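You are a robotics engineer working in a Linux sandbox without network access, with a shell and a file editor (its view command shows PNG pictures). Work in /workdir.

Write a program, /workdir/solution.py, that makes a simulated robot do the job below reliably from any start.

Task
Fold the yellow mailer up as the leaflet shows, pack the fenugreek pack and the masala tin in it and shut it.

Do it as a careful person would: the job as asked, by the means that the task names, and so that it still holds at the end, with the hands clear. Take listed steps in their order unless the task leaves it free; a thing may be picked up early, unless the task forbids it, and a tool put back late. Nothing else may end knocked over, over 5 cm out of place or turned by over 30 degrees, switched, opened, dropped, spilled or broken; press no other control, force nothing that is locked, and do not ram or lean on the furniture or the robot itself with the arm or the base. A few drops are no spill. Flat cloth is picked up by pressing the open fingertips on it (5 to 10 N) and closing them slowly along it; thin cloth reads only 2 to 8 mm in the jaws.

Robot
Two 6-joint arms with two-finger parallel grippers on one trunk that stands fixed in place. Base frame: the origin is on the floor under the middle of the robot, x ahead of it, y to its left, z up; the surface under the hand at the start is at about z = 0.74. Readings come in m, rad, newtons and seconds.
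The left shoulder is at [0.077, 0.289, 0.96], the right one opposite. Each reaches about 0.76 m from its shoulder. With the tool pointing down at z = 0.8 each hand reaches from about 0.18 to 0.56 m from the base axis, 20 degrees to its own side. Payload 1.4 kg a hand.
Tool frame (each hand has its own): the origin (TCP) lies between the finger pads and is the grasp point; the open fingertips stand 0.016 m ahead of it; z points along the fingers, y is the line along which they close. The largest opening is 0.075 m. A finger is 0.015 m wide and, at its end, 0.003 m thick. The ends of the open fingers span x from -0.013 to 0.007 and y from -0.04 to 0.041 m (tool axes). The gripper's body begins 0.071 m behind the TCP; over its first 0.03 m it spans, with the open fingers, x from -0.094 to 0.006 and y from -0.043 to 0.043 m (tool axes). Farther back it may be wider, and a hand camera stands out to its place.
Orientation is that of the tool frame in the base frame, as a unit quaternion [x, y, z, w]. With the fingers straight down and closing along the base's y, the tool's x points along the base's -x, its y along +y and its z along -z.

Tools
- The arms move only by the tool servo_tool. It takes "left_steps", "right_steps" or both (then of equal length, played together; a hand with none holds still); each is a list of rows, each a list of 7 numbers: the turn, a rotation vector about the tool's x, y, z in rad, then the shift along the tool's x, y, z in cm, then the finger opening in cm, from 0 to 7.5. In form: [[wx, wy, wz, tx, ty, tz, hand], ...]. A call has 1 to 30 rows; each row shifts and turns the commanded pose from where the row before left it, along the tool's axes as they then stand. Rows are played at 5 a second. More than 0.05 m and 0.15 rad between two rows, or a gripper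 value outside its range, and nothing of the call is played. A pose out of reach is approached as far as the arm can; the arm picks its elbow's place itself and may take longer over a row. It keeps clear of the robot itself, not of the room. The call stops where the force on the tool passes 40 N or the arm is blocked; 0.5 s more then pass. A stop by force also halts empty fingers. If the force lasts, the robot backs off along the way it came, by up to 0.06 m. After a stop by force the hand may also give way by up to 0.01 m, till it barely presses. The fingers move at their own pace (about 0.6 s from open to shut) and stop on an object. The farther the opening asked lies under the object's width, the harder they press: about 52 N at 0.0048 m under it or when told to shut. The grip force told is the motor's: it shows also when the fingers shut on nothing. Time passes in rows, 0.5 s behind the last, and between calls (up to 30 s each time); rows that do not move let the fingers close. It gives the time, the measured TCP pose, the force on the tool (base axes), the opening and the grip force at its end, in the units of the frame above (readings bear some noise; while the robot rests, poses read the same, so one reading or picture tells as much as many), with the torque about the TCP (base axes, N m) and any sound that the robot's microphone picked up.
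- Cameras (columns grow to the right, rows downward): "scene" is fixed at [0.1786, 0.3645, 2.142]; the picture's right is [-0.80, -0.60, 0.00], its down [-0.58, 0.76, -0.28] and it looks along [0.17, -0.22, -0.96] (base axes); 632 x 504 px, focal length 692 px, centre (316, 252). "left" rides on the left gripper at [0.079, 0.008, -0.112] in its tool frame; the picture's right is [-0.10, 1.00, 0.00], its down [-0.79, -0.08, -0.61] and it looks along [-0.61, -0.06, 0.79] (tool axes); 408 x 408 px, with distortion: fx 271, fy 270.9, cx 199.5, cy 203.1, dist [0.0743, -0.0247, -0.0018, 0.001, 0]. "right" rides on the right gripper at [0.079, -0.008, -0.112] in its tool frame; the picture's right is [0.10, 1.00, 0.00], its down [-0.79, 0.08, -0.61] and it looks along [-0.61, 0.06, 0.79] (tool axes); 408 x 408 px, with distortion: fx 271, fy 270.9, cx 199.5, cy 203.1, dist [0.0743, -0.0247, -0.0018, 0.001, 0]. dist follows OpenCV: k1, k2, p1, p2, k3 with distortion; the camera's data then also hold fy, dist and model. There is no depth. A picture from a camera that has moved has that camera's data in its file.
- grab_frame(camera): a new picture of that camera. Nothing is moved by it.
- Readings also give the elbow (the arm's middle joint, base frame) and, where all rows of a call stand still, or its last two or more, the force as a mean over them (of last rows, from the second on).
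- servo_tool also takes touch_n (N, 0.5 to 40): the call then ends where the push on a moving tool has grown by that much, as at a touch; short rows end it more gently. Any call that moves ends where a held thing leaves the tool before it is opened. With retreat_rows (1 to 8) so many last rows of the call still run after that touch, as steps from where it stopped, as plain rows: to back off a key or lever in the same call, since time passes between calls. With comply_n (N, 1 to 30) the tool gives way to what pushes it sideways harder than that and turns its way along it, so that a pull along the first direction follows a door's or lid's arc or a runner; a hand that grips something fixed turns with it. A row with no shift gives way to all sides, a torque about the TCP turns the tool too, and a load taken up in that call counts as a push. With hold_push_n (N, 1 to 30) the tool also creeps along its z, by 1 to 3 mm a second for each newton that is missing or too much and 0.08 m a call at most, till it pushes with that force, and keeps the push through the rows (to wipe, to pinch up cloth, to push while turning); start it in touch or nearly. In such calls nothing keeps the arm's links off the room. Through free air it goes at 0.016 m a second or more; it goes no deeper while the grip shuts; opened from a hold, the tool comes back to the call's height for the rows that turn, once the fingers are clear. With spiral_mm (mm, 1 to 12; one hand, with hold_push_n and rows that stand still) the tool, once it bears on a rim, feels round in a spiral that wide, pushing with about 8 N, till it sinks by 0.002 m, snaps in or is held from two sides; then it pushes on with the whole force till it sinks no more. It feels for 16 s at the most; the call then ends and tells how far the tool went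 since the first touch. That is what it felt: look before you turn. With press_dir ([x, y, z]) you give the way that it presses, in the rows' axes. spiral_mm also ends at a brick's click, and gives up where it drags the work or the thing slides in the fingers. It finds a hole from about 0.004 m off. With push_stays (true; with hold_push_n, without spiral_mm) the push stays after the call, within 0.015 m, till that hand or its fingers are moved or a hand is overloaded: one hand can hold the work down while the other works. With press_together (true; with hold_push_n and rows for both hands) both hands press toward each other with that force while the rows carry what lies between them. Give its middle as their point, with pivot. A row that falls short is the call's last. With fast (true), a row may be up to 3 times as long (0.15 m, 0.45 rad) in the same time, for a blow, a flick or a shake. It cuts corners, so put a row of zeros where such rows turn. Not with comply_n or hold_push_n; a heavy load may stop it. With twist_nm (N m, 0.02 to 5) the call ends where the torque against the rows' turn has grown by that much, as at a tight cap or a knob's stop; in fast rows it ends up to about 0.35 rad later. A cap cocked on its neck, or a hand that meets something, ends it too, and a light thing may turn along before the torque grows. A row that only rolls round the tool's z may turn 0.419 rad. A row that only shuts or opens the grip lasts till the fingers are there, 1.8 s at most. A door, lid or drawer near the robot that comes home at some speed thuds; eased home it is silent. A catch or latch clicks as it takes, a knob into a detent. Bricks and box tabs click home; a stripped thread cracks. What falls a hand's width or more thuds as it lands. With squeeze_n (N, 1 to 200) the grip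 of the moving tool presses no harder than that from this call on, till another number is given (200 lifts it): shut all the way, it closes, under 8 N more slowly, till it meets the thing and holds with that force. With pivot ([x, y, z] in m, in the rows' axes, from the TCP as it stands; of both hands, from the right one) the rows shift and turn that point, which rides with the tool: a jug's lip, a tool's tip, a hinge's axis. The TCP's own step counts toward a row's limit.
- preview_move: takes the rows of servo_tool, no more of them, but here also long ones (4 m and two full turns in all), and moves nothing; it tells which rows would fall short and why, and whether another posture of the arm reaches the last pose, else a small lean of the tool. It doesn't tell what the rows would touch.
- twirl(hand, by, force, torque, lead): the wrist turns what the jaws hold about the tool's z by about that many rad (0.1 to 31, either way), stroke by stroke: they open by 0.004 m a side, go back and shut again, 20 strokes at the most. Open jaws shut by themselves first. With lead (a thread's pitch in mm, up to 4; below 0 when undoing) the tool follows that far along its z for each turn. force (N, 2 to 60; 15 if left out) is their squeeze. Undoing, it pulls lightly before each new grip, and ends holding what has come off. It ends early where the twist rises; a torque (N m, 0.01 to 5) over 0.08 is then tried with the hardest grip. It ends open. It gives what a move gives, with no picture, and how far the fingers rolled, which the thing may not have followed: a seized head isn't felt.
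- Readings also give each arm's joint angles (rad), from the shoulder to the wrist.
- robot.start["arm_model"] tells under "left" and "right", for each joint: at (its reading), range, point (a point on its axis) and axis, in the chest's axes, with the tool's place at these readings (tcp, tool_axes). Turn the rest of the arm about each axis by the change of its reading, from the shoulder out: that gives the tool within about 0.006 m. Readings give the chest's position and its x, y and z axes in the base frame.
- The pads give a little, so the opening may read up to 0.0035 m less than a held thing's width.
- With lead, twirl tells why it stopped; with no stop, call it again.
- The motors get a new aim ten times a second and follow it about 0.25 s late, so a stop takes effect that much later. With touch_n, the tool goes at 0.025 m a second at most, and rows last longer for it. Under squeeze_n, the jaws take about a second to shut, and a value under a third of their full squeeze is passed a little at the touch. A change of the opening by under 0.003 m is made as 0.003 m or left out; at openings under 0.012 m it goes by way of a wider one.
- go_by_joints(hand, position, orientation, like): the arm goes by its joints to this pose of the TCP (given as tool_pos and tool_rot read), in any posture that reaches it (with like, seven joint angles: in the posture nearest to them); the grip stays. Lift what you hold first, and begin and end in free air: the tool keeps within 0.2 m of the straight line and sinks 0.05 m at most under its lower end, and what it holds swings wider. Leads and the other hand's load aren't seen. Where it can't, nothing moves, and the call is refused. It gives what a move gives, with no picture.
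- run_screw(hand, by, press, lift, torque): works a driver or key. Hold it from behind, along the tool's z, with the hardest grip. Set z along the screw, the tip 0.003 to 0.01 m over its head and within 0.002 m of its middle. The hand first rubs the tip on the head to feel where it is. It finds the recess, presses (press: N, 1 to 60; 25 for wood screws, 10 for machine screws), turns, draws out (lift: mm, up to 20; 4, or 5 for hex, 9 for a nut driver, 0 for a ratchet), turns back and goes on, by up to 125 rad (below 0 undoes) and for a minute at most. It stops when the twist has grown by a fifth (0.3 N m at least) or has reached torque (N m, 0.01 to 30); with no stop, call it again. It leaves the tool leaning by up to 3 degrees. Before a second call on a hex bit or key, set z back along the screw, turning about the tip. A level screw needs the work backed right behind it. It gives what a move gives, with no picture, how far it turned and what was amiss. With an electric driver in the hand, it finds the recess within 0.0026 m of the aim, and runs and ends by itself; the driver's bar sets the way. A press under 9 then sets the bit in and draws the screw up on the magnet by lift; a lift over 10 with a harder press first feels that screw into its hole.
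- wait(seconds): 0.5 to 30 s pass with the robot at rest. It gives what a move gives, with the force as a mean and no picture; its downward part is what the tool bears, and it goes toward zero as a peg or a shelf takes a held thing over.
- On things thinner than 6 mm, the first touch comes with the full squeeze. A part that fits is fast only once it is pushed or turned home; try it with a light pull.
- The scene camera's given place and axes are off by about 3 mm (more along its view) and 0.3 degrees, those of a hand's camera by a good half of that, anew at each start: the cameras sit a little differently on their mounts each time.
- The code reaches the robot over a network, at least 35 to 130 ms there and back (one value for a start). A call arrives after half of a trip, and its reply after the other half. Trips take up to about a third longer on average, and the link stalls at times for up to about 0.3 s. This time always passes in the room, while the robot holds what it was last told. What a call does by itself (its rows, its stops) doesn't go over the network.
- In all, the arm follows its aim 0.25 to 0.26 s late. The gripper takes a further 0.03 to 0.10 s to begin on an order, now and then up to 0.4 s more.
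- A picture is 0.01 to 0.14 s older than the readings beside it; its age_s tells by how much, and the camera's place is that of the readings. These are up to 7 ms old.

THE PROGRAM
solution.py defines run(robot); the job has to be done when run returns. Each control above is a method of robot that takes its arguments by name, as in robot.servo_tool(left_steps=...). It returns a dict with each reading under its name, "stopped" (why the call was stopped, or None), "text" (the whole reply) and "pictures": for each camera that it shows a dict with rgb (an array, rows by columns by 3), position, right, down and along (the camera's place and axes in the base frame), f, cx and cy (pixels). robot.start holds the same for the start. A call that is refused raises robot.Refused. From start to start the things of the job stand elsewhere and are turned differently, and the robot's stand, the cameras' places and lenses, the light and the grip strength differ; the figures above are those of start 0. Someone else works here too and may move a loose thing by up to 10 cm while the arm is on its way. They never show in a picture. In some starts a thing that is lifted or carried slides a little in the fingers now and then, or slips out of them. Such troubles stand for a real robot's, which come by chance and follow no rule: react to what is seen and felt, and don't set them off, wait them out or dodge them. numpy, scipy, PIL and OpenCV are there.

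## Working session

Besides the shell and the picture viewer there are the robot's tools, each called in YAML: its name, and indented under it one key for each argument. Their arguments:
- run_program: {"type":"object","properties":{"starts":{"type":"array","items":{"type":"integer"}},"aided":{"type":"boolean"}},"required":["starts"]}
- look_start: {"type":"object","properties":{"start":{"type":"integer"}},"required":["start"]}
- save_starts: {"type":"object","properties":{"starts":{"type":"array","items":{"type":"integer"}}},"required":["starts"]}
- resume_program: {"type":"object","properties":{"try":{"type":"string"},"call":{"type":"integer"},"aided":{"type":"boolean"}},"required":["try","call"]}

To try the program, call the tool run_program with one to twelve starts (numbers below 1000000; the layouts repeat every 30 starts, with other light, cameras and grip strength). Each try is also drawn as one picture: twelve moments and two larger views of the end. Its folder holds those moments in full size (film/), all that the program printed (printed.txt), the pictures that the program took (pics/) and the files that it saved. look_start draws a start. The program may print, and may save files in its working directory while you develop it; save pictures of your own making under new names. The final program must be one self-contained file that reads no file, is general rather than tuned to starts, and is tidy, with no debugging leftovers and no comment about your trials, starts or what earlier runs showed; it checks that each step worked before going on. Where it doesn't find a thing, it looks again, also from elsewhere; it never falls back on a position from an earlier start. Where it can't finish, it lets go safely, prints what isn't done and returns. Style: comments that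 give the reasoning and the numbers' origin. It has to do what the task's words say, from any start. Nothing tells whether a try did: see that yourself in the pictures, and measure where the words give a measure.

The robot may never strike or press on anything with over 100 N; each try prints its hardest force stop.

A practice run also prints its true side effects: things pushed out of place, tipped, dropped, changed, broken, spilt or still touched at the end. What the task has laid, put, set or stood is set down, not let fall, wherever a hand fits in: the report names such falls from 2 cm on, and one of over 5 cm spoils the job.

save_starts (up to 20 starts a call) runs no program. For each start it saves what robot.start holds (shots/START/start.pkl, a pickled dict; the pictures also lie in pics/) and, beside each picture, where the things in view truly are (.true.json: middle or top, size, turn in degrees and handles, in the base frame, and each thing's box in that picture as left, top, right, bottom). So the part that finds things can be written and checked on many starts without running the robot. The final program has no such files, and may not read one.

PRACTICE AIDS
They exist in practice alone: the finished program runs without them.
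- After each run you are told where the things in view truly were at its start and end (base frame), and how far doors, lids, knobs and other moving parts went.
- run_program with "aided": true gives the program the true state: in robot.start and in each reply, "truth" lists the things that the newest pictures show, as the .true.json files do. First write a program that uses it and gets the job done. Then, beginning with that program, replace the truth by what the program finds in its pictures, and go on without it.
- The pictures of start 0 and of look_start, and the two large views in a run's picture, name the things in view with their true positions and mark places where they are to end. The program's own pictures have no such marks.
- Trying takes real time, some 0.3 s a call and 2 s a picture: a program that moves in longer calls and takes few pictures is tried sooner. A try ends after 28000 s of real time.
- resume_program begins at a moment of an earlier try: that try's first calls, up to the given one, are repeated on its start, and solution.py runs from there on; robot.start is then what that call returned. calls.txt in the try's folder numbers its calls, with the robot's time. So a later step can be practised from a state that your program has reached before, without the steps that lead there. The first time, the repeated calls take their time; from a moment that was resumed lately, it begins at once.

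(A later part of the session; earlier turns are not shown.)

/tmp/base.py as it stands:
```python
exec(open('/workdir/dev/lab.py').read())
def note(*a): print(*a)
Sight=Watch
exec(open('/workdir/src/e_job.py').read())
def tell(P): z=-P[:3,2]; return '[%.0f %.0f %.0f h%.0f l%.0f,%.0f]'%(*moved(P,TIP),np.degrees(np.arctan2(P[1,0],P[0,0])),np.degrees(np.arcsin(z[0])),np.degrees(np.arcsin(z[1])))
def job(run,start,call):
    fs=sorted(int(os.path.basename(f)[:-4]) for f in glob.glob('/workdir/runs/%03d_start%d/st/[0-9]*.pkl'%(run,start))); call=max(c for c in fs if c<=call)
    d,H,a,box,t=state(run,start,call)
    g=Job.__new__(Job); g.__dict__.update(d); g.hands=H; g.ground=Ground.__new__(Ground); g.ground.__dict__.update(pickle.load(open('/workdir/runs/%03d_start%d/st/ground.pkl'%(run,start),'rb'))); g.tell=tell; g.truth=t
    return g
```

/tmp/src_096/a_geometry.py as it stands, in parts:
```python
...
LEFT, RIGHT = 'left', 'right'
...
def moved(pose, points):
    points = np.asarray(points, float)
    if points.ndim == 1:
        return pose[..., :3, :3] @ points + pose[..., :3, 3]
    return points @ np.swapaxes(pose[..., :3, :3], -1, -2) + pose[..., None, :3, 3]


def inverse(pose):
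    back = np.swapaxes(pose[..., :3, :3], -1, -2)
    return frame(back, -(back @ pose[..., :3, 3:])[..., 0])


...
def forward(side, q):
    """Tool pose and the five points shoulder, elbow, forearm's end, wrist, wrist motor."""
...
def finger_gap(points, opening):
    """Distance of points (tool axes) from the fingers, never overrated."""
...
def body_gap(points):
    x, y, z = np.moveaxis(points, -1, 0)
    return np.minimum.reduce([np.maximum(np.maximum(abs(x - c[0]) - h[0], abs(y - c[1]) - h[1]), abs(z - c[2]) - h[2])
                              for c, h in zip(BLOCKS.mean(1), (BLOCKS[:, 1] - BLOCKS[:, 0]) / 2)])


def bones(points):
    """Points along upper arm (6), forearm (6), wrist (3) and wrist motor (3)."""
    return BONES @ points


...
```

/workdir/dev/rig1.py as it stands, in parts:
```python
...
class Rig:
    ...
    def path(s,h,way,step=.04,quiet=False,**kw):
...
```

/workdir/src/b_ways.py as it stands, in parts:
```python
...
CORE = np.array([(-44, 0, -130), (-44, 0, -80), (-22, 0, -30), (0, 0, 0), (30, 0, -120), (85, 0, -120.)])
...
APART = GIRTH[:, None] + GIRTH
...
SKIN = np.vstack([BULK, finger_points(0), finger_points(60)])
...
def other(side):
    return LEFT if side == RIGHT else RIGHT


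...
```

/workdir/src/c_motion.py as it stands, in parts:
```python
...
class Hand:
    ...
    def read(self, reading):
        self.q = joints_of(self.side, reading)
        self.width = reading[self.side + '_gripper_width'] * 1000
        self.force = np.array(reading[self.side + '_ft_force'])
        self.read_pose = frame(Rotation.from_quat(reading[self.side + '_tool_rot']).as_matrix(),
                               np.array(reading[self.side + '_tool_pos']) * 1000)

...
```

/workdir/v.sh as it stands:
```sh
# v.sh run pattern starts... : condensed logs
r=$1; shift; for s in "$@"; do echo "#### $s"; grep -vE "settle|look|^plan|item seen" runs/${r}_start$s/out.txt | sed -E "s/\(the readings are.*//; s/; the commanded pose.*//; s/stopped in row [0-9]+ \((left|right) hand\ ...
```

View /workdir/v/a.png

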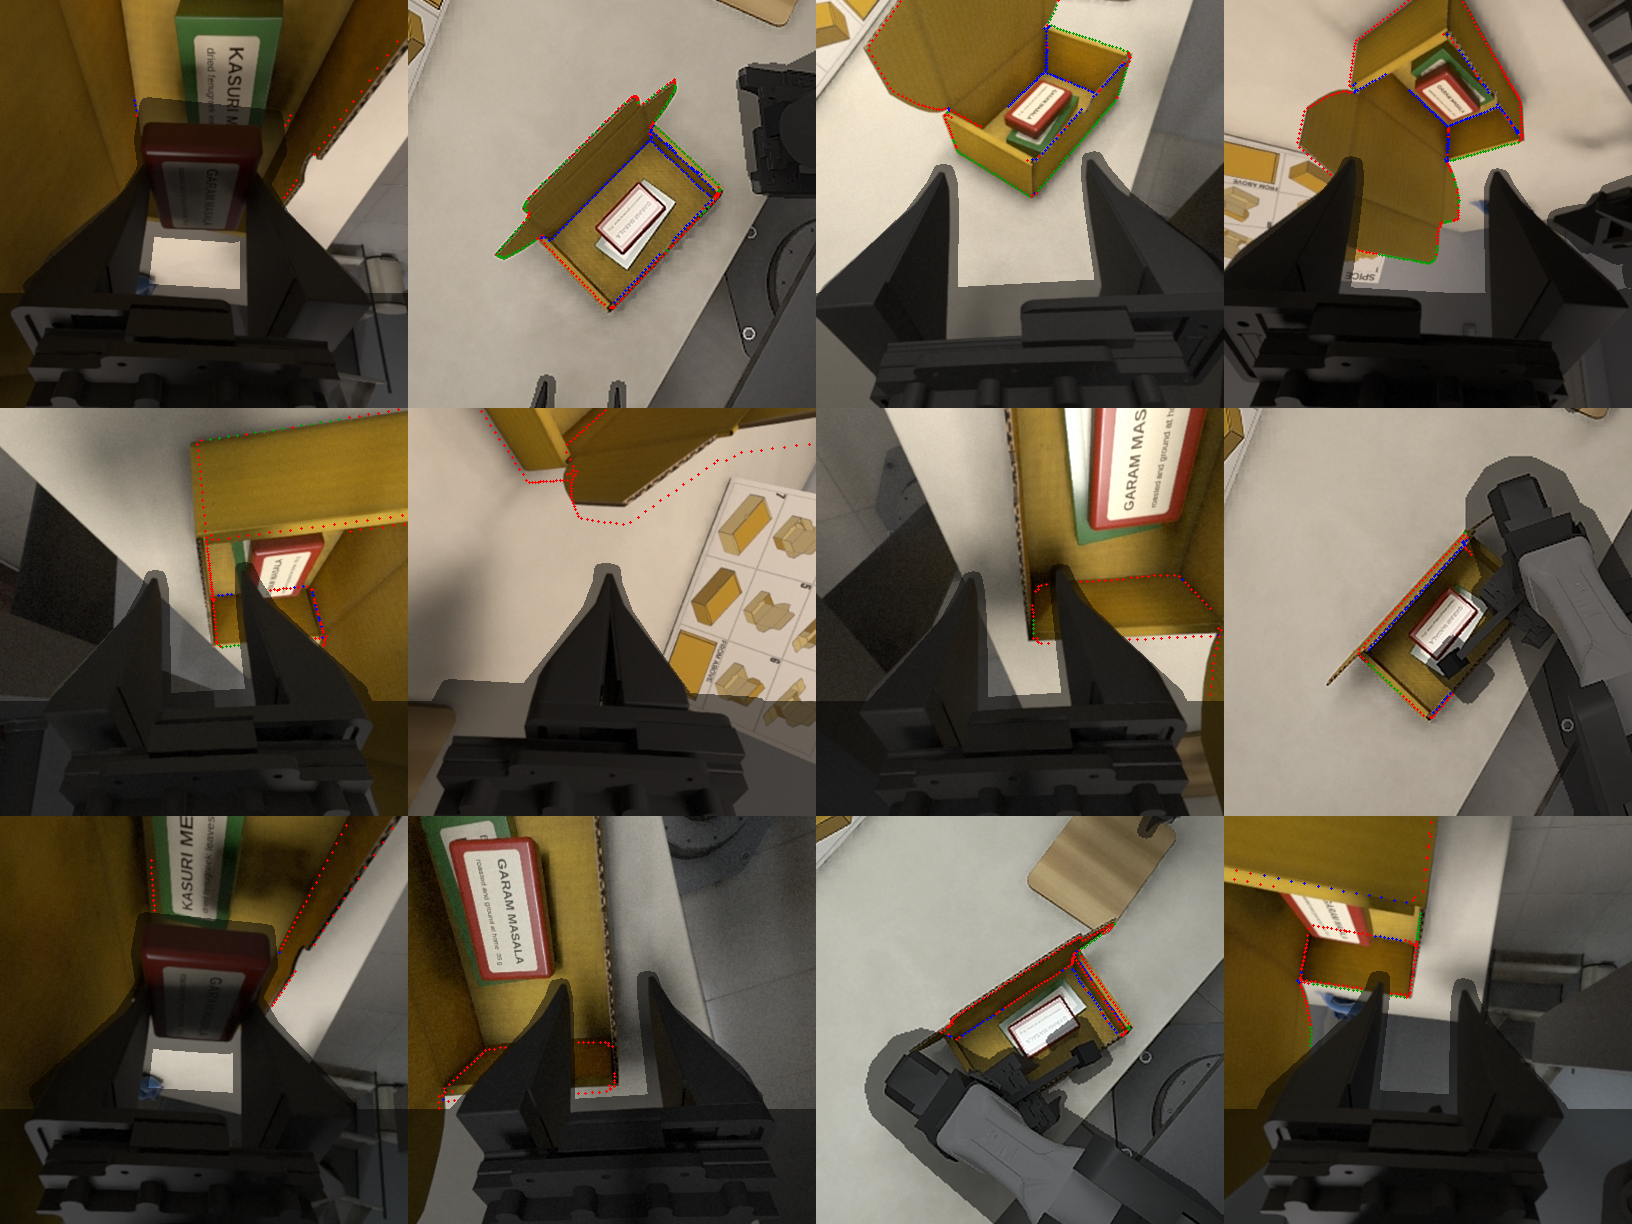

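```bash
cd /workdir; grep -B12 -A6 "meet the other arm" runs/103_start78/out.txt | cut -c1-200 | tail -22; cat > /tmp/a.py <<'E'
exec(open('/tmp/base.py').read())
def parts(side,q,oq):
    pose, points = forward(side, q); op, opts = forward(other(side), oq)
    mine = np.concatenate([bones(points), moved(pose, CORE)], -2)
    links = np.linalg.norm(mine[..., None, :] - np.vstack([bones(opts), moved(op, CORE)]), axis=-1) - APART
    local = moved(inverse(pose), moved(op, SKIN))
    return 'links %.0f at %s'%(links.min(),np.unravel_index(links.argmin(),links.shape)), 'hands %.0f'%np.minimum(body_gap(local), finger_gap(local, 0)).min()
for run,start,calls in ((103,74,(787,788,789,790,820,821,822)),(103,78,(718,719,720,721)),(103,55,(661,662)),(103,60,(379,380))):
    print(start,sorted(int(os.path.basename(f)[:-4]) for f in glob.glob('/workdir/runs/%03d_start%d/st/[0-9]*.pkl'%(run,start)) if calls[0]-5<int(os.path.basename(f)[:-4])<calls[-1]+3))
    for c in calls:
        g=job(run,start,c); l,r=g.hands[LEFT],g.hands[RIGHT]
        print(start,c,'L',l.pose()[:3,3],np.degrees(l.q).round(),'R',r.pose()[:3,3],np.degrees(r.q).round(),*parts(LEFT,l.q,r.q))
E
python3 /tmp/a.py | sed 's/np.int64//g'; ls runs/103_start78 runs/103_start78/film
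```

```text
plan 0.97 left room 6 [0 6 48 h177 l-24,-5]
 item seen left [ -6.3  -1.3 177. ]
695 settle [[3,3,9],[-1,1,7],[2,0,10],[1,0,-3],[1,0,-2]]
 holds 53.2
701 look l [0. 0. 0.] NOFIT
705 settle [[5,6,7],[4,3,5],[2,0,4],[-1,0,1]]
715 == t=1399 [403.  165.2 -77.6] q89   f
-- masala tin not packed 0
 item seen scene
 item seen right
 item seen left [  11.5   -6.1 -178. ]
plan 1.49 left room 11 [0 -0 56 h177 l-24,-5]
719 !! ['left hand out of reach, approached as far as the arm can: row 25 (row 25: the arm would meet the other arm; short by 0.009 m and 0.017 rad)', 'stopped in row 26 (left hand): the arm was block
TROUBLE the left arm was stopped: stopped in row 26 (left hand): the arm was blocked (hand on the other arm); the commanded pose is now the measured one
720 l 221 87 115 F 6 9 -2 w75 B(-5 -15 -7) BW=91 L=1 RLW=4
726 == t=1417 [387.4 167.5 -85.9] q85   f
-- masala tin not packed 1
 item seen scene [   7.9   -4.2 -178. ]
plan 1.41 right room 10 [0 -0 56 h3 l24,-5]
74 [785, 786, 789, 790, 791, 792, 793, 796, 798, 800, 802, 803, 804, 805, 806, 807, 810, 811, 812, 813, 815, 816, 819, 822, 823, 824]
74 787 L [461.2   2.8 856.3] [-31.  61.  41.  69.   9. -33.] R [500.1 -36.3 883.4] [ 12.  58.  68.  43. -61.  70.] links 77 at ((14), (20)) hands 10
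74 788 L [461.2   2.8 856.3] [-31.  61.  41.  69.   9. -33.] R [500.1 -36.3 883.4] [ 12.  58.  68.  43. -61.  70.] links 77 at ((14), (20)) hands 10
74 789 L [461.8   2.  841.2] [-31.  58.  49.  62.   9. -34.] R [499.8 -38.1 871.6] [ 12.  58.  68.  43. -59.  71.] links 76 at ((14), (20)) hands 10
74 790 L [455.5  16.5 870.9] [-30.  57.  44.  70.   9. -33.] R [492.2 -26.  892.6] [ 13.  58.  68.  43. -66.  71.] links 84 at ((14), (20)) hands 10
74 820 L [271.2 369.3 985.6] [ 32. -26. 125.  60.  34.  63.] R [489.8 -15.4 917.7] [ 14.  55.  68.  43. -66.  70.] links 451 at ((0), (21)) hands 256
74 821 L [271.2 369.3 985.6] [ 32. -26. 125.  60.  34.  63.] R [489.8 -15.4 917.7] [ 14.  55.  68.  43. -66.  70.] links 451 at ((0), (21)) hands 256
74 822 L [474.  -38.3 944.2] [-41.  50.  41.  62. -15. -30.] R [498.2 -29.7 895. ] [ 13.  57.  68.  43. -63.  69.] links 54 at ((19), (10)) hands 0
78 [715, 720, 721, 722, 723]
78 718 L [315.1 294.2 974. ] [  5. -23. 126.  50.  21.  41.] R [438.1 -85.6 911.5] [  6.  44.  91.  43. -65.  62.] links 427 at ((14), (21)) hands 213
78 719 L [315.1 294.2 974. ] [  5. -23. 126.  50.  21.  41.] R [438.1 -85.6 911.5] [  6.  44.  91.  43. -65.  62.] links 427 at ((14), (21)) hands 213
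78 720 L [529.3 -30.8 871.6] [-41.  58.  46.  46. -13.  10.] R [425.1 -89.7 918.7] [  5.  44.  91.  51. -67.  61.] links 50 at ((14), (20)) hands 2
78 721 L [519.1 -39.2 877.4] [-42.  57.  46.  47. -11.  10.] R [ 435.7 -131.5  937.9] [ -1.  46.  83.  67. -67.  48.] links 59 at ((14), (21)) hands 8
55 [657, 658, 659, 660, 661, 663, 664]
55 661 L [297.7 238.4 795.6] [  1.   6. 152.  10.  38.  72.] R [381.5 115.2 779.1] [58. 60. 62. 42. 26. 39.] links 29 at ((19), (17)) hands 32
55 662 L [297.7 238.4 795.6] [  1.   6. 152.  10.  38.  72.] R [381.5 115.2 779.1] [58. 60. 62. 42. 26. 39.] links 29 at ((19), (17)) hands 32
60 [375, 376, 377, 378, 379, 381, 382]
60 379 L [298.2 214.1 795.2] [-12.   2. 149.  14.  26.  63.] R [364.3  53.6 810.4] [59. 47. 81. 39. 33. 38.] links 13 at ((17), (17)) hands 33
60 380 L [298.2 214.1 795.2] [-12.   2. 149.  14.  26.  63.] R [364.3  53.6 810.4] [59. 47. 81. 39. 33. 38.] links 13 at ((17), (17)) hands 33
runs/103_start78:
calls.txt
film
film.png
ground.pkl140116000071296
ground.pkl140116000139984
log.pkl
out.txt
pics
printed.txt
solution.py
st

runs/103_start78/film:
00_0s.png
01_133s.png
02_351s.png
03_700s.png
04_901s.png
05_1352s.png
06_1399s.png
07_1498s.png
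08_1620s.png
09_1737s.png
10_1858s.png
11_1943s.png
```

```bash
cd /workdir; sed -n '/right wall not lifted 0/,$p' runs/103_start55/out.txt | grep -vE "settle|item seen" | sed -E "s/\(the readings are.*//; s/; the commanded pose.*//" | cut -c1-150 | head -120
```

```text
-- right wall not lifted 0
plan 1.97 right room 16 [-46 -82 78 h-0 l-0,-9] [226 -28 5 h-94 l48,-5]
269 l -49 -72 36 F 2 -1 8 w2 FW=82 BW=60
272 l -48 -64 75 F 1 0 -2 w2 tilt18 B=18 FW=63
276 l -50 -74 35 F 2 -0 11 w2 B(-3 -5 1) B=0 FW=83 ROW=5 RWT=2 RIW=2
277 r 103 -0 104 F 3 -3 -0 w17 B(-5 -3 3) RFE=89 ROW=86 RWT=7 RIW=6
279 r 233 2 98 F -1 2 -1 w17 B(-5 -3 2) RFE=80 ROW=45 RWT=1 RIW=1
280 l -46 -73 92 F -2 -1 -1 w44 B(-5 -3 2) FW=81
285 == t=644 [375.4 164.9 -92.9] q84  
-- left wall not lifted 0
plan 1.86 left room 13 [66 -75 79 h2 l15,-9] [-226 -28 4 h-79 l-46,-15]
292 r 59 -65 70 F -1 -0 -3 w3 tilt11 B=11 FW=71
297 r 61 -69 40 F 1 -1 13 w3 B=0 FW=82 LOW=4 LWT=2 LIW=2
298 l -102 -1 109 F -3 3 -0 w17 B(5 6 -2) LFE=89 LOW=86 LWT=7 LBE=87 LIW=7
300 l -237 -8 97 F 2 -2 -0 w17 B(5 6 -2) LFE=83 BW=61 LOW=45 LWT=1 LBE=80 LIW=1
306 == t=684 [375.9 159.7 -95.6] q84  
-- right wall not locked 0
drag [375.9 159.7 -95.6] [380. 160. -75.]
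310 r 62 -74 42 F 0 -1 1 w43 
311 r 64 -71 40 F 1 -1 2 w3 FW=80 L=-0
312 r 84 -44 41 F -5 1 2 w3 B(2 -3 21) BW=63
313 r 58 -85 83 F 1 0 -1 w44 B(0 -7 -0)
317 == t=706 [371.8 158.3 -75.1] q84  
plan 0.36 right room 6 [-86 -72 78 h178 l-30,-3] [191 -20 60 h-118 l33,-38]
320 l -70 -76 39 F -0 1 1 w43 
321 l -70 -70 39 F 1 -2 14 w3 B(0 -5 1) FW=88 RFE=84 ROW=43 LOW=43
nudge ('flap', (68, 252)) [68 182 151 h-101 l65,-20]
324 r 107 169 157 F -0 -6 1 w0 B(0 -4 -0)
328 r 67 165 138 F -1 7 -1 w0 B(0 -4 -0)
329 r 70 107 168 F -0 5 -2 w0 B(0 -4 -0) BW=79
330 r 69 76 184 F -1 6 -1 w0 B(0 -4 -0) BW=87 LBE=83 L=2
331 r 68 76 188 F 1 4 -1 w0 B(0 -4 -0)
332 r 67 75 190 F 1 2 -1 w0 B(0 -4 -0) LOW=42
333 r 68 75 190 F 0 3 -2 w0 B(0 -4 -0)
334 r 111 157 148 F -1 6 -2 w0 B(0 -4 -0) BW=78 LBE=81
337 r 111 -19 96 F 3 -3 2 w25 RFE=90 ROW=90 RWT=4 RBE=90
338 r 113 -18 88 F 4 -3 2 w41 RWT=8 RIW=7
339 r 112 -16 83 F 5 -2 3 w55 RWT=14 RIW=11
340 r 104 -15 77 F 4 -2 2 w61 RWT=32 RIW=13 RBE=92
341 r 97 -16 71 F 3 -2 3 w61 RWT=48 RBE=94
342 r 94 -16 69 F 3 -1 4 w54 RWT=56
343 r 93 -16 67 F 2 -2 5 w49 RWT=62 RBE=96
344 r 91 -16 64 F 2 -0 5 w43 RWT=70 RBE=98
345 r 89 -16 64 F 1 -2 6 w37 RWT=73 RIW=15
346 r 89 -16 58 F 2 -3 6 w37 RWT=63 RIW=45
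347 r 92 -17 44 F 1 -1 5 w34 ROW=88 RWT=61 RIW=79 RBE=89
348 r 93 -15 33 F 1 -3 4 w34 RWT=59 RIW=92 BW=80
349 r 94 -10 23 F 0 -3 3 w34 RIW=102
350 r 100 -4 23 F -0 1 1 w9 ROW=90 RIW=121 BW=82
351 r 100 -8 19 F 1 -2 18 w9 
352 r 97 -7 19 F 6 -4 16 w11 RWT=62 RIW=118
353 r 99 -7 19 F 8 -4 15 w16 RWT=65 RIW=115
354 r 100 -7 19 F 7 -6 15 w20 
355 r 98 -7 16 F -1 1 9 w8 RWT=61 RIW=119
356 r 95 -6 16 F 11 -9 14 w11 RWT=65 RIW=115
357 r 95 -5 16 F 13 -7 15 w16 B(-6 4 2) RWT=72 RIW=108
358 r 96 -4 17 F 14 -7 16 w20 B(-6 4 2) RWT=74 RIW=106
359 r 95 -1 17 F -2 3 -2 w9 B(-6 4 2) RWT=66 RIW=114
360 r 96 -43 78 F -1 2 0 w29 B(-5 3 1) RFE=86 ROW=58 RWT=41 RIW=70 RBE=86
361 r 100 -13 76 F -0 0 2 w0 B(-5 3 1) ROW=52
364 r 96 -8 72 F 1 -2 5 w0 B(-5 3 1) RIW=72 RBE=89
365 r 95 -12 68 F -1 1 12 w0 B(-5 3 1)
366 r 96 -13 67 F -0 1 16 w0 B(-5 3 1)
367 r 96 -12 67 F 1 1 14 w0 B(-5 3 1)
368 r 96 -13 66 F -0 1 15 w0 B(-5 3 1)
369 r 96 -10 85 F -1 1 -2 w0 B(-5 3 1) RIW=70
370 l -84 -65 89 F 1 -2 -1 w44 B(-6 2 1) FW=82 RFE=80 LFE=78
375 == t=811 [367.8 161.8 -74.5] q81 BW=78 !RWT~53/41 !RIW~60/70
-- right wall not locked 1
plan 0.50 right room 6 [-86 -69 78 h178 l-30,-3] [117 -20 58 h-119 l35,-38]
377 look l [ 0.1  1.5 -0.8] q54 of 217
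378 l -69 -71 40 F -1 1 0 w44 
379 l -71 -67 39 F 3 -2 10 w3 FW=87 RFE=84 LFE=82
nudge ('flap', (68, 252)) [68 129 181 h-60 l63,-10]
desync 35.54452397300837
383 r 110 121 171 F 1 -0 -1 w0 
388 r 72 111 152 F -1 6 -0 w0 
389 r 72 67 166 F -1 6 0 w0 LBE=86
390 r 71 68 181 F -0 -0 -2 w0 BW=89
391 r 68 66 182 F 0 1 -2 w0 
392 r 69 66 181 F -0 1 -2 w0 
393 r 113 110 175 F -1 7 0 w0 BW=78 LBE=81
395 look r [3.5 4.2 0.9] q57 of 183
396 r 92 -21 50 F 5 -4 4 w62 RFE=86 ROW=64 RWT=16 RIW=98 RBE=104
397 r 90 -20 49 F 5 -3 2 w61 ROW=69 RWT=-3 RIW=115 RBE=111
398 r 88 -22 50 F 2 -1 0 w61 ROW=71 RBE=116
399 r 86 -23 52 F 2 -2 -2 w60 tilt1 ROW=73 RBE=121
400 r 84 -24 51 F 2 -2 -3 w60 tilt2 RFE=88 ROW=76 RBE=128 LOW=40
401 r 82 -23 52 F 2 -3 -2 w60 tilt2 ROW=79 RBE=134 LBE=85
402 r 80 -22 52 F 5 -2 -2 w60 tilt2 FW=88 ROW=81 LFE=84 RBE=140 LBE=88
403 r 79 -22 52 F 5 -3 -2 w60 tilt3 RWT=-8 RIW=120
404 r 67 -19 60 F 5 -4 1 w60 B(-9 1 2) tilt5 RBE=137
405 r 70 -17 59 F 3 -5 2 w60 B(-11 -0 2) tilt5
406 r 71 -14 57 F -2 -3 4 w60 B(-11 1 2) tilt4
407 r 66 -4 51 F 5 -7 6 w60 B(-18 9 4) tilt3 FW=86 RWT=-2 RIW=115
408 r 67 3 43 F 2 -7 8 w62 B(-21 14 4) tilt2 RWT=5 RIW=109 BW=92
409 r 69 2 38 F -5 -4 8 w62 B(-23 14 4) ROW=76 RWT=7 RBE=128 LBE=85
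410 r 67 -2 26 F -3 -3 18 w61 B(-23 14 4) ROW=78 RWT=4 RBE=133 LBE=88
411 r 68 -1 24 F 1 -6 17 w61 B(-23 14 4) RWT=7
412 r 74 -0 20 F -1 -4 17 w62 B(-23 14 4) RWT=14 RIW=102
413 r 77 -1 19 F 4 -5 16 w62 B(-23 14 4) RBE=131
414 r 84 -1 19 F -4 2 12 w62 B(-22 14 4) tilt1 RFE=85 ROW=62 RWT=16 RBE=98 LBE=81
415 r 81 -1 19 F 1 -4 17 w62 B(-23 13 4) RFE=99 ROW=69 RBE=111 LBE=83
416 r 77 -4 18 F 3 -3 17 w62 B(-23 13 4) RFE=109 ROW=75 RWT=13 BW=86 RBE=102 LBE=81
417 r 75 -6 18 F 5 -5 19 w62 B(-23 13 4) RFE=110 RIW=103 BW=83 RBE=91
418 r 84 2 22 F -5 1 1 w62 B(-23 12 4) RFE=85 ROW=62 RWT=18 RIW=98 RBE=84
419 r 96 -46 71 F -3 2 -0 w75 B(-20 7 2) RFE=83 ROW=49 RWT=14 RIW=71 BW=78
420 r 131 -22 69 F 4 -2 6 w2 B(-25 8 3) RFE=80 ROW=35 RWT=8 RIW=55
422 !! ['stopped in row 3 (right hand): the arm was blocked
TROUBLE the right arm was stopped: stopped in row 3 (right hand): the arm was blocked
424 r 120 -44 108 F -1 3 1 w22 B(-23 5 2) ROW=38 RWT=10
425 l -104 -57 74 F 1 -0 -2 w22 B(-22 6 1) FW=82 ROW=40
430 == t=909 [363.8 186.5 -72.8] q82 BW=75 !RWT~48/10 !RIW~22/57
-- left wall not locked 0
drag [363.8 186.5 -72.8] [ 400.  200. -105.]
433 look l [-0.4  2.1 -1.1] q59 of 132
434 l 12 -72 39 F 0 -1 2 w44 
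435 l 13 -69 39 F 1 -1 4 w3 
436 l -30 -32 38 F 2 2 -1 w3 B(-5 30 -32) BW=72 L=-0
437 l 18 -77 88 F -1 0 -0 w44 B(3 -11 0)
```

```bash
cd /workdir; cat > /tmp/rolls.py <<'E'
import sys,re,glob
for run in sys.argv[1:]:
  for f in sorted(glob.glob('runs/%s_start*/out.txt'%run)):
    st={}; cur=None; rows=[]
    def flush():
        global cur
        if cur:
            s=cur['s']; seq=cur['seq']
            i=next((k for k,x in enumerate(seq) if x['w']<13 and x.get(s+'IW',0)>60),None)
            j=next((k for k,x in enumerate(seq) if x.get(s+'OW',0)>80),None)
            o='%s %s %s %s '%(f.split('/')[1][-2:],s,cur['n'],cur['plan'])
            if j and i:
                a,b,c=seq[j-1],seq[i-1],seq[i]
                o+='BW%d BE%d | pre z%d w%d WT%d IW%d BW%d BE%d FE%d | sq z%d w%d WT%d IW%d BW%d'%(a['BW'],a[s+'BE'],b['z'],b['w'],b[s+'WT'],b[s+'IW'],b['BW'],b[s+'BE'],b[s+'FE'],c['z'],c['w'],c[s+'WT'],c[s+'IW'],c['BW'])
            print(o,'OK' if st.get(s+'OW',0)>84 else 'FAIL',cur['cl'])
        cur=None
    for l in open(f):
        for k,v in re.findall(r' ([A-Z]+)=(-?\d+)',l): st[k]=int(v)
        if l.startswith('-- '):
            flush()
            if 'not locked' in l: cur=dict(s=l[3].upper(),n=l.split()[-1],seq=[],plan='',cl='')
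        elif cur:
            m=re.match(r'(\d+) ([lr]) (-?\d+) (-?\d+) (-?\d+) F \S+ \S+ \S+ w(\d+)',l)
            if l.startswith('plan'): cur['plan']=l.split()[1]+' '+l.split()[2][0]+' '+l.strip().split(',')[-1][:-1]; cur['h']=l.split()[2][0]
            if m and m[2]==cur.get('h'): cur['seq'].append(dict(st,z=int(m[5]),w=int(m[6])))
            if 'click' in l: cur['cl']+='c%d'%len([x for x in cur['seq'] if x['w']<30 and x.get(cur['s']+'IW',0)>60])
    flush()
E
python3 /tmp/rolls.py 096 103
```

```text
42 R 0 0.26 r -38 BW86 BE84 | pre z22 w33 WT97 IW63 BW86 BE89 FE90 | sq z23 w9 WT68 IW112 BW86 OK c3
42 L 0 1.21 l -31 BW88 BE82 | pre z25 w31 WT98 IW61 BW88 BE90 FE90 | sq z24 w10 WT72 IW108 BW88 OK c2
45 R 0 0.19 r -38 BW86 BE83 | pre z21 w33 WT98 IW63 BW86 BE90 FE90 | sq z23 w9 WT70 IW110 BW86 OK c3
45 L 0 1.19 l -31 BW86 BE81 | pre z26 w34 WT98 IW57 BW86 BE90 FE90 | sq z26 w9 WT72 IW108 BW86 OK c2
46 R 0 0.68 r -38 BW86 BE81 | pre z23 w33 WT98 IW62 BW86 BE90 FE90 | sq z25 w9 WT69 IW111 BW86 OK c3
46 L 0 1.33 l -31 BW86 BE81 | pre z25 w33 WT98 IW63 BW88 BE90 FE88 | sq z23 w9 WT71 IW109 BW88 OK c3
47 R 0 0.21 r -31 BW85 BE81 | pre z23 w35 WT95 IW66 BW85 BE90 FE90 | sq z25 w9 WT72 IW108 BW85 OK c2
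47 L 0 1.07 l -31 BW87 BE83 | pre z25 w33 WT89 IW72 BW87 BE89 FE89 | sq z24 w10 WT72 IW109 BW87 OK c2
48 R 0 0.38 r -38 BW84 BE80 | pre z22 w33 WT97 IW64 BW84 BE90 FE90 | sq z23 w9 WT73 IW107 BW84 OK c2
48 L 0 1.16 l -31 BW88 BE85 | pre z24 w33 WT98 IW60 BW88 BE90 FE88 | sq z22 w10 WT74 IW106 BW88 OK c2
49 R 0 0.04 r -38 BW86 BE82 | pre z22 w32 WT97 IW64 BW86 BE90 FE90 | sq z23 w9 WT71 IW109 BW86 OK c2
49 L 0 0.92 l -31 BW87 BE82 | pre z21 w33 WT98 IW58 BW87 BE88 FE88 | sq z21 w9 WT71 IW109 BW87 OK c3
50 R 0 -0.50 r -31 BW86 BE85 | pre z22 w33 WT98 IW63 BW86 BE90 FE90 | sq z24 w9 WT73 IW107 BW86 OK c2
50 L 0 0.94 l -38 BW88 BE88 | pre z23 w33 WT94 IW68 BW88 BE90 FE90 | sq z22 w9 WT71 IW109 BW88 OK c2
51 R 0 0.03 r -31 BW85 BE82 | pre z26 w34 WT98 IW63 BW85 BE90 FE90 | sq z28 w9 WT70 IW110 BW85 OK c3
51 L 0 1.13 l -31 BW87 BE83 | pre z25 w33 WT96 IW66 BW87 BE90 FE90 | sq z24 w9 WT71 IW109 BW87 OK c3
52 R 0 0.42 r -38 BW86 BE83 | pre z21 w33 WT98 IW63 BW86 BE90 FE90 | sq z22 w10 WT71 IW109 BW86 OK c3
52 L 0 1.13 l -31 BW86 BE83 | pre z25 w13 WT71 IW102 BW88 BE90 FE90 | sq z23 w12 WT81 IW100 BW88 OK c2
53 R 0 0.59 r -38 BW85 BE82 | pre z23 w33 WT96 IW64 BW85 BE90 FE90 | sq z25 w9 WT72 IW109 BW85 OK c3
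53 L 0 1.29 l -31 BW87 BE81 | pre z22 w33 WT97 IW59 BW87 BE90 FE88 | sq z22 w9 WT71 IW109 BW87 OK c3
54 R 0 0.35 r -38 BW86 BE82 | pre z22 w33 WT97 IW64 BW86 BE90 FE90 | sq z24 w9 WT74 IW106 BW86 OK c2
54 L 0 1.10 l -31 BW87 BE82 | pre z23 w34 WT98 IW60 BW87 BE90 FE90 | sq z23 w10 WT71 IW109 BW87 OK c2
55 R 0 0.36 r -38 BW78 BE88 | pre z23 w34 WT59 IW102 BW80 BE89 FE90 | sq z23 w9 WT59 IW121 BW82 FAIL 
55 R 1 0.50 r -38  FAIL 
55 L 0 0.88 l -38 BW78 BE81 | pre z32 w33 WT45 IW108 BW78 BE88 FE90 | sq z27 w10 WT54 IW123 BW81 FAIL 
55 R 2 0.21 r -31 BW78 BE87 | pre z35 w14 WT48 IW122 BW78 BE91 FE90 | sq z30 w9 WT56 IW122 BW78 FAIL 
55 R 3 -0.19 r -31  FAIL 
55 R 4 -0.64 r -31  FAIL 
55 R 5 -1.03 r -31  FAIL 
55 L 1 0.51 l -38  FAIL 
55 L 2   FAIL 
55 L 3   FAIL 
55 L 4   FAIL 
55 L 5   FAIL 
56 R 0 0.44 r -31 BW85 BE88 | pre z23 w35 WT98 IW63 BW85 BE90 FE90 | sq z25 w9 WT70 IW110 BW85 OK c3
56 L 0 1.29 l -31 BW87 BE82 | pre z22 w32 WT97 IW61 BW87 BE90 FE89 | sq z23 w9 WT72 IW108 BW87 OK c2
57 R 0 0.59 r -31 BW84 BE83 | pre z20 w34 WT97 IW65 BW84 BE90 FE90 | sq z23 w9 WT70 IW110 BW84 OK c3
57 L 0 1.13 l -24 BW87 BE80 | pre z26 w33 WT98 IW58 BW87 BE90 FE88 | sq z25 w12 WT69 IW107 BW87 OK c2
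58 R 0   FAIL 
58 L 0 0.41 l -38 BW87 BE83 | pre z25 w33 WT98 IW60 BW87 BE89 FE90 | sq z24 w9 WT69 IW111 BW87 OK c3
58 R 1 1.18 r -24 BW87 BE83 | pre z19 w33 WT98 IW63 BW87 BE90 FE90 | sq z21 w10 WT72 IW108 BW87 OK c2
60 R 0 -0.50 r -31 BW86 BE82 | pre z83 w33 WT28 IW73 BW86 BE83 FE86 | sq z80 w0 WT30 IW80 BW86 FAIL 
60 R 1   FAIL 
60 L 0 0.59 l -31 BW82 BE84 | pre z27 w34 WT86 IW76 BW84 BE89 FE90 | sq z25 w9 WT70 IW110 BW84 OK c3
60 R 2 1.21 r -24  FAIL 
60 R 3 0.84 r -24  FAIL 
60 R 4 0.44 r -24  FAIL 
60 R 5 -0.03 r -31  OK c19
61 R 0 -0.54 r -31 BW85 BE85 | pre z22 w32 WT98 IW63 BW85 BE90 FE90 | sq z24 w10 WT68 IW111 BW85 OK c3
61 L 0 0.59 l -31 BW87 BE83 | pre z23 w33 WT98 IW59 BW87 BE88 FE88 | sq z22 w12 WT69 IW107 BW87 OK c2
74 R 0 0.28 r -38  FAIL 
74 L 0 0.73 l -38 BW86 BE81 | pre z31 w34 WT87 IW78 BW86 BE89 FE88 | sq z31 w9 WT68 IW112 BW86 OK c3
74 R 1 0.68 r -38  FAIL 
74 R 2 -0.26 r -31  FAIL 
74 R 3 -0.17 r -38  FAIL 
74 R 4 -0.58 r -38  FAIL 
74 R 5 -1.18 r -31  FAIL 
74 R 0 0.67 r -31 BW87 BE100 | pre z31 w63 WT12 IW111 BW90 BE89 FE108 | sq z6 w9 WT70 IW111 BW90 OK c7
78 R 0 -0.07 r -31 BW86 BE84 | pre z62 w17 WT26 IW111 BW86 BE91 FE92 | sq z67 w12 WT26 IW111 BW86 FAIL 
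78 L 0 1.16 l -31  OK c4
78 R 1 0.98 r -24 BW88 BE102 | pre z91 w39 WT24 IW83 BW91 BE87 FE86 | sq z82 w0 WT24 IW83 BW91 FAIL 
78 R 2 0.87 r -24  FAIL 
78 R 3 0.51 r -24  FAIL 
78 R 4 0.13 r -24  OK c20
```

```bash
cd /workdir; F='s/\(the readings are.*//; s/; the commanded pose.*//'; sed -n '/lid not lifted 0/,/right front ear not in 0/p' runs/103_start55/out.txt | grep -vE "settle|item seen" | sed -E "$F" | cut -c1-130 | head -40; for s in 60 74 78; do echo "## $s"; sed -n '/right wall not locked 0/,$p' runs/103_start$s/out.txt | grep -vE "item seen" | sed -E "$F" | cut -c1-130 | sed -n '/^plan/,$p' | head -28; done
```

```text
-- lid not lifted 0
-- lift_lid 136
drag [360.6  93.8 -91.5] [ 400.  200. -135.]
67 look l [-1.8 -0.1 -2.7] q51 of 72
69 l 37 -69 39 F -0 -1 1 w2 FW=79
77 == t=188 [ 394.4  205.2 -133.9] q77  
plan 0.88 right room 12 [-177 -8 2 h45 l-22,-22] [112 208 54 h-22 l30,45]
83 look r [-5.   3.1 -0.6] q54 of 129
90 r 104 -58 90 F -0 3 3 w0 RBE=-4 LBE=-4 RLW=6 L=12
91 r 105 -59 89 F 1 3 2 w0 RBE=-6 LBE=-6
92 r 118 173 147 F 0 -0 -1 w0 BW=78 RBE=-1 LBE=-1 RLW=2 L=1
98 == t=235 [ 394.4  204.7 -134.3] q83  
-- back wall not up 0
plan 0.58 right room 9 [-177 -8 2 h45 l-22,-22] [82 92 46 h-24 l35,45]
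103 look r [-2.3  1.6  0.2] q55 of 158
108 r 98 21 13 F 1 5 6 w0 B(-3 -20 -5) BW=128
109 r 103 24 3 F -1 7 10 w0 B(-3 -22 -6) BW=83
110 r 107 108 57 F -3 1 -2 w0 B(-3 -22 -6) BW=78
116 == t=277 [ 380.3  221.3 -141.2] q82  
-- back wall not up 1
plan 0.35 right room 9 [-190 -18 2 h60 l-15,-27] [82 92 45 h-24 l35,45]
126 r 99 18 15 F 4 5 7 w0 B(-1 -18 -5) BW=135
127 r 106 24 2 F -0 5 10 w0 B(-2 -23 -6) BW=84
128 r 106 110 62 F -3 0 -2 w0 B(-2 -23 -6) BW=78
134 == t=318 [ 366.6  239.2 -147.6] q81  
-- left front ear not in 0
drag [ 366.6  239.2 -147.6] [ 400.  200. -115.]
141 l 28 -75 89 F 1 0 -2 w44 BW=76
145 == t=351 [ 399.6  201.5 -114.4] q87  
plan 1.47 left room 18 [80 -30 2 h-90 l-0,-10] [-142 -93 15 h0 l-29,-10]
156 l -145 -61 23 F 3 -4 1 w0 LFE=10
157 l -137 -52 23 F 2 -4 2 w0 FW=81 LFE=22
158 l -125 -45 22 F -5 0 -1 w0 LFE=41
159 l -111 -36 27 F -5 2 -2 w0 LFE=72
160 l -99 -32 33 F -4 2 -2 w0 LFE=96
161 l -85 -36 33 F -3 2 -2 w0 FW=77 LFE=120
162 l -73 -44 32 F -4 2 -2 w0 FW=73 LFE=144
167 l -143 -40 65 F -0 0 -1 w0 LFE=83
173 == t=401 [ 399.3  201.2 -114.3] q89  
-- left back ear not in 0
## 60
plan -0.50 right room 1 [-86 -76 77 h178 l-30,-3] [189 -44 63 h-113 l37,-31]
344 l -70 -80 39 F -1 1 1 w43 B(1 4 -0)
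345 l -72 -69 39 F -0 -3 11 w3 B(3 -4 -0) FW=88 LFE=84 RFE=84 LOW=43 ROW=44
nudge ('flap', (68, 265)) [68 168 175 h-74 l72,-10]
348 r 111 156 181 F -1 6 -0 w0 B(2 -4 0)
350 r 70 149 160 F -1 9 -1 w0 B(2 -4 0)
351 r 72 85 190 F -2 6 -1 w0 B(2 -4 0) BW=84
352 r 68 70 202 F -0 7 -2 w0 B(2 -4 0) BW=88 L=2
353 r 69 68 202 F -1 6 -1 w0 B(2 -4 0)
354 r 69 67 202 F 0 5 -2 w0 B(2 -4 0)
355 r 66 68 205 F -1 6 -1 w0 B(2 -4 0)
356 r 114 149 179 F -1 8 0 w0 B(2 -4 0) BW=86
359 r 116 -43 95 F 5 -4 2 w25 RFE=90 ROW=90 RBE=90 RLW=82
360 r 118 -41 89 F 6 -5 3 w41 RWT=4 RLW=90
361 r 114 -40 83 F 7 -4 4 w55 RWT=13 RBE=92 RIW=10 RLW=111
362 r 101 -40 74 F 4 -3 3 w58 RWT=38 RBE=95 RIW=13 RLW=58
363 r 97 -40 68 F 3 -2 4 w59 RWT=54 RBE=99
364 r 96 -40 67 F 2 -3 6 w53 RIW=18
365 r 94 -40 65 F 2 -2 6 w47 RWT=50 RIW=33
366 r 93 -40 63 F 2 -2 7 w42 RWT=46 RBE=96 RIW=49
367 r 93 -40 61 F 1 -3 7 w39 RWT=40 RBE=94 RIW=63
368 r 94 -40 60 F 2 -4 10 w36 RWT=33 RIW=79
369 r 91 -36 58 F 2 -6 14 w33 RWT=28 RIW=90
370 r 90 -33 56 F 2 -9 20 w33 RWT=24 RBE=92 RIW=97
371 r 93 -33 50 F -2 -12 28 w34 RWT=22 RIW=101
372 r 90 -25 57 F 0 -6 16 w28 RWT=17 RIW=109
373 r 91 -29 49 F 3 -8 30 w26 
374 r 90 -30 49 F 6 -9 26 w26 RFE=100 RWT=22
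## 74
plan 0.28 right room 6 [-86 -76 77 h178 l-30,-3] [207 -20 29 h-118 l33,-38]
385 l -69 -76 40 F -3 -1 1 w45 
386 l -70 -68 40 F 1 -4 9 w3 B(-1 -8 1) FW=88
TROUBLE no way to nudge the lid
387 l -86 -65 85 F -0 -1 -2 w22 B(-1 -8 1) FW=83
392 == t=840 [478.2 197.3 -54.2] q84  
-- left wall not locked 0
drag [478.2 197.3 -54.2] [ 420.  240. -105.]
396 l 45 -67 42 F 0 -1 1 w44 
397 l 45 -66 41 F -0 -1 3 w3 
398 l -89 -102 41 F 4 1 -0 w3 B(-66 -26 -50) LOW=43
399 l 47 -75 90 F -1 -1 -1 w44 
404 == t=867 [ 420.7  236.7 -104.8] q86  
plan 0.73 left room 6 [86 -70 78 h2 l30,-3] [-194 -20 55 h-62 l-33,-38]
407 r 70 -68 42 F 6 -0 1 w45 
408 r 69 -65 41 F -3 -1 14 w3 FW=86 ROW=34
nudge ('flap', (-68, 265)) [-68 177 174 h44 l-40,-25]
412 l -97 157 199 F 4 -5 -2 w0 
414 settle [[0,1,4],[1,-1,-7],[0,0,-3]]
415 l -69 162 176 F -4 5 -0 w0 BW=73
416 l -69 88 200 F -3 4 -0 w0 BW=89 L=2
417 l -70 79 202 F -3 5 -0 w0 tilt1 L=3
418 l -67 79 203 F -4 4 -1 w0 tilt1
419 l -69 78 203 F -3 3 -2 w0 tilt1
420 l -67 79 203 F -3 2 -1 w0 tilt1
421 l -103 146 217 F 4 -5 -1 w0 BW=86 L=1
424 l -111 -21 98 F -5 2 -0 w26 LFE=90 LOW=90 LWT=5 LIW=4 LBE=90
425 l -113 -19 91 F -6 1 -1 w42 LWT=8 LIW=7
## 78
plan -0.07 right room 2 [-86 -73 78 h178 l-30,-3] [188 -36 64 h-113 l37,-31]
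357 l -66 -74 41 F -1 1 2 w45 
358 l -69 -68 40 F -1 -3 11 w3 LOW=42 FW=87
nudge ('flap', (68, 252)) [68 148 145 h-101 l65,-20]
361 r 109 136 161 F 0 -8 1 w0 
363 settle [[-1,-4,-5],[2,0,-3],[-1,-1,0]]
364 r 71 140 137 F -2 9 -2 w0 
365 r 71 86 163 F -1 6 -0 w0 BW=86
366 r 69 77 172 F 0 6 -1 w0 LBE=83 L=2
367 r 69 77 173 F -1 5 -4 w0 
368 r 68 76 174 F -1 5 -2 w0 LOW=40
369 r 68 76 178 F -1 5 -2 w0 BW=88
370 r 109 125 148 F -2 7 -2 w0 LBE=81 BW=86
373 r 114 -36 93 F 2 -3 1 w25 RFE=90 ROW=90 RBE=89 RLW=30
374 r 114 -34 88 F 4 -4 1 w41 RWT=8 RIW=6 RBE=91
375 r 110 -32 85 F 5 -4 2 w55 RWT=16 RIW=13
376 r 101 -33 79 F 4 -4 3 w58 RWT=34 RBE=95
377 r 96 -31 72 F 3 -3 4 w61 RWT=50 RBE=98
378 r 94 -32 69 F 4 -4 5 w56 RIW=18
379 r 92 -32 67 F 3 -4 6 w49 RWT=48 RIW=33
380 r 91 -32 65 F 2 -3 5 w42 RWT=45 RIW=48 RBE=94
381 r 92 -31 62 F 1 -2 6 w37 ROW=87 RWT=39 RIW=64 RBE=88
382 r 93 -32 60 F 2 -5 8 w37 ROW=89 RWT=32 RIW=79 RBE=90
383 r 91 -30 61 F 4 -6 11 w34 ROW=90 RWT=27 RIW=87 RBE=93
384 r 92 -30 60 F 2 -9 17 w34 RWT=24 RIW=94
385 r 91 -25 57 F -0 -14 25 w34 RWT=21 RIW=99
386 r 91 -20 60 F 0 -4 13 w28 RWT=14 RIW=108 RBE=91
387 r 92 -23 53 F 4 -10 27 w27 
```

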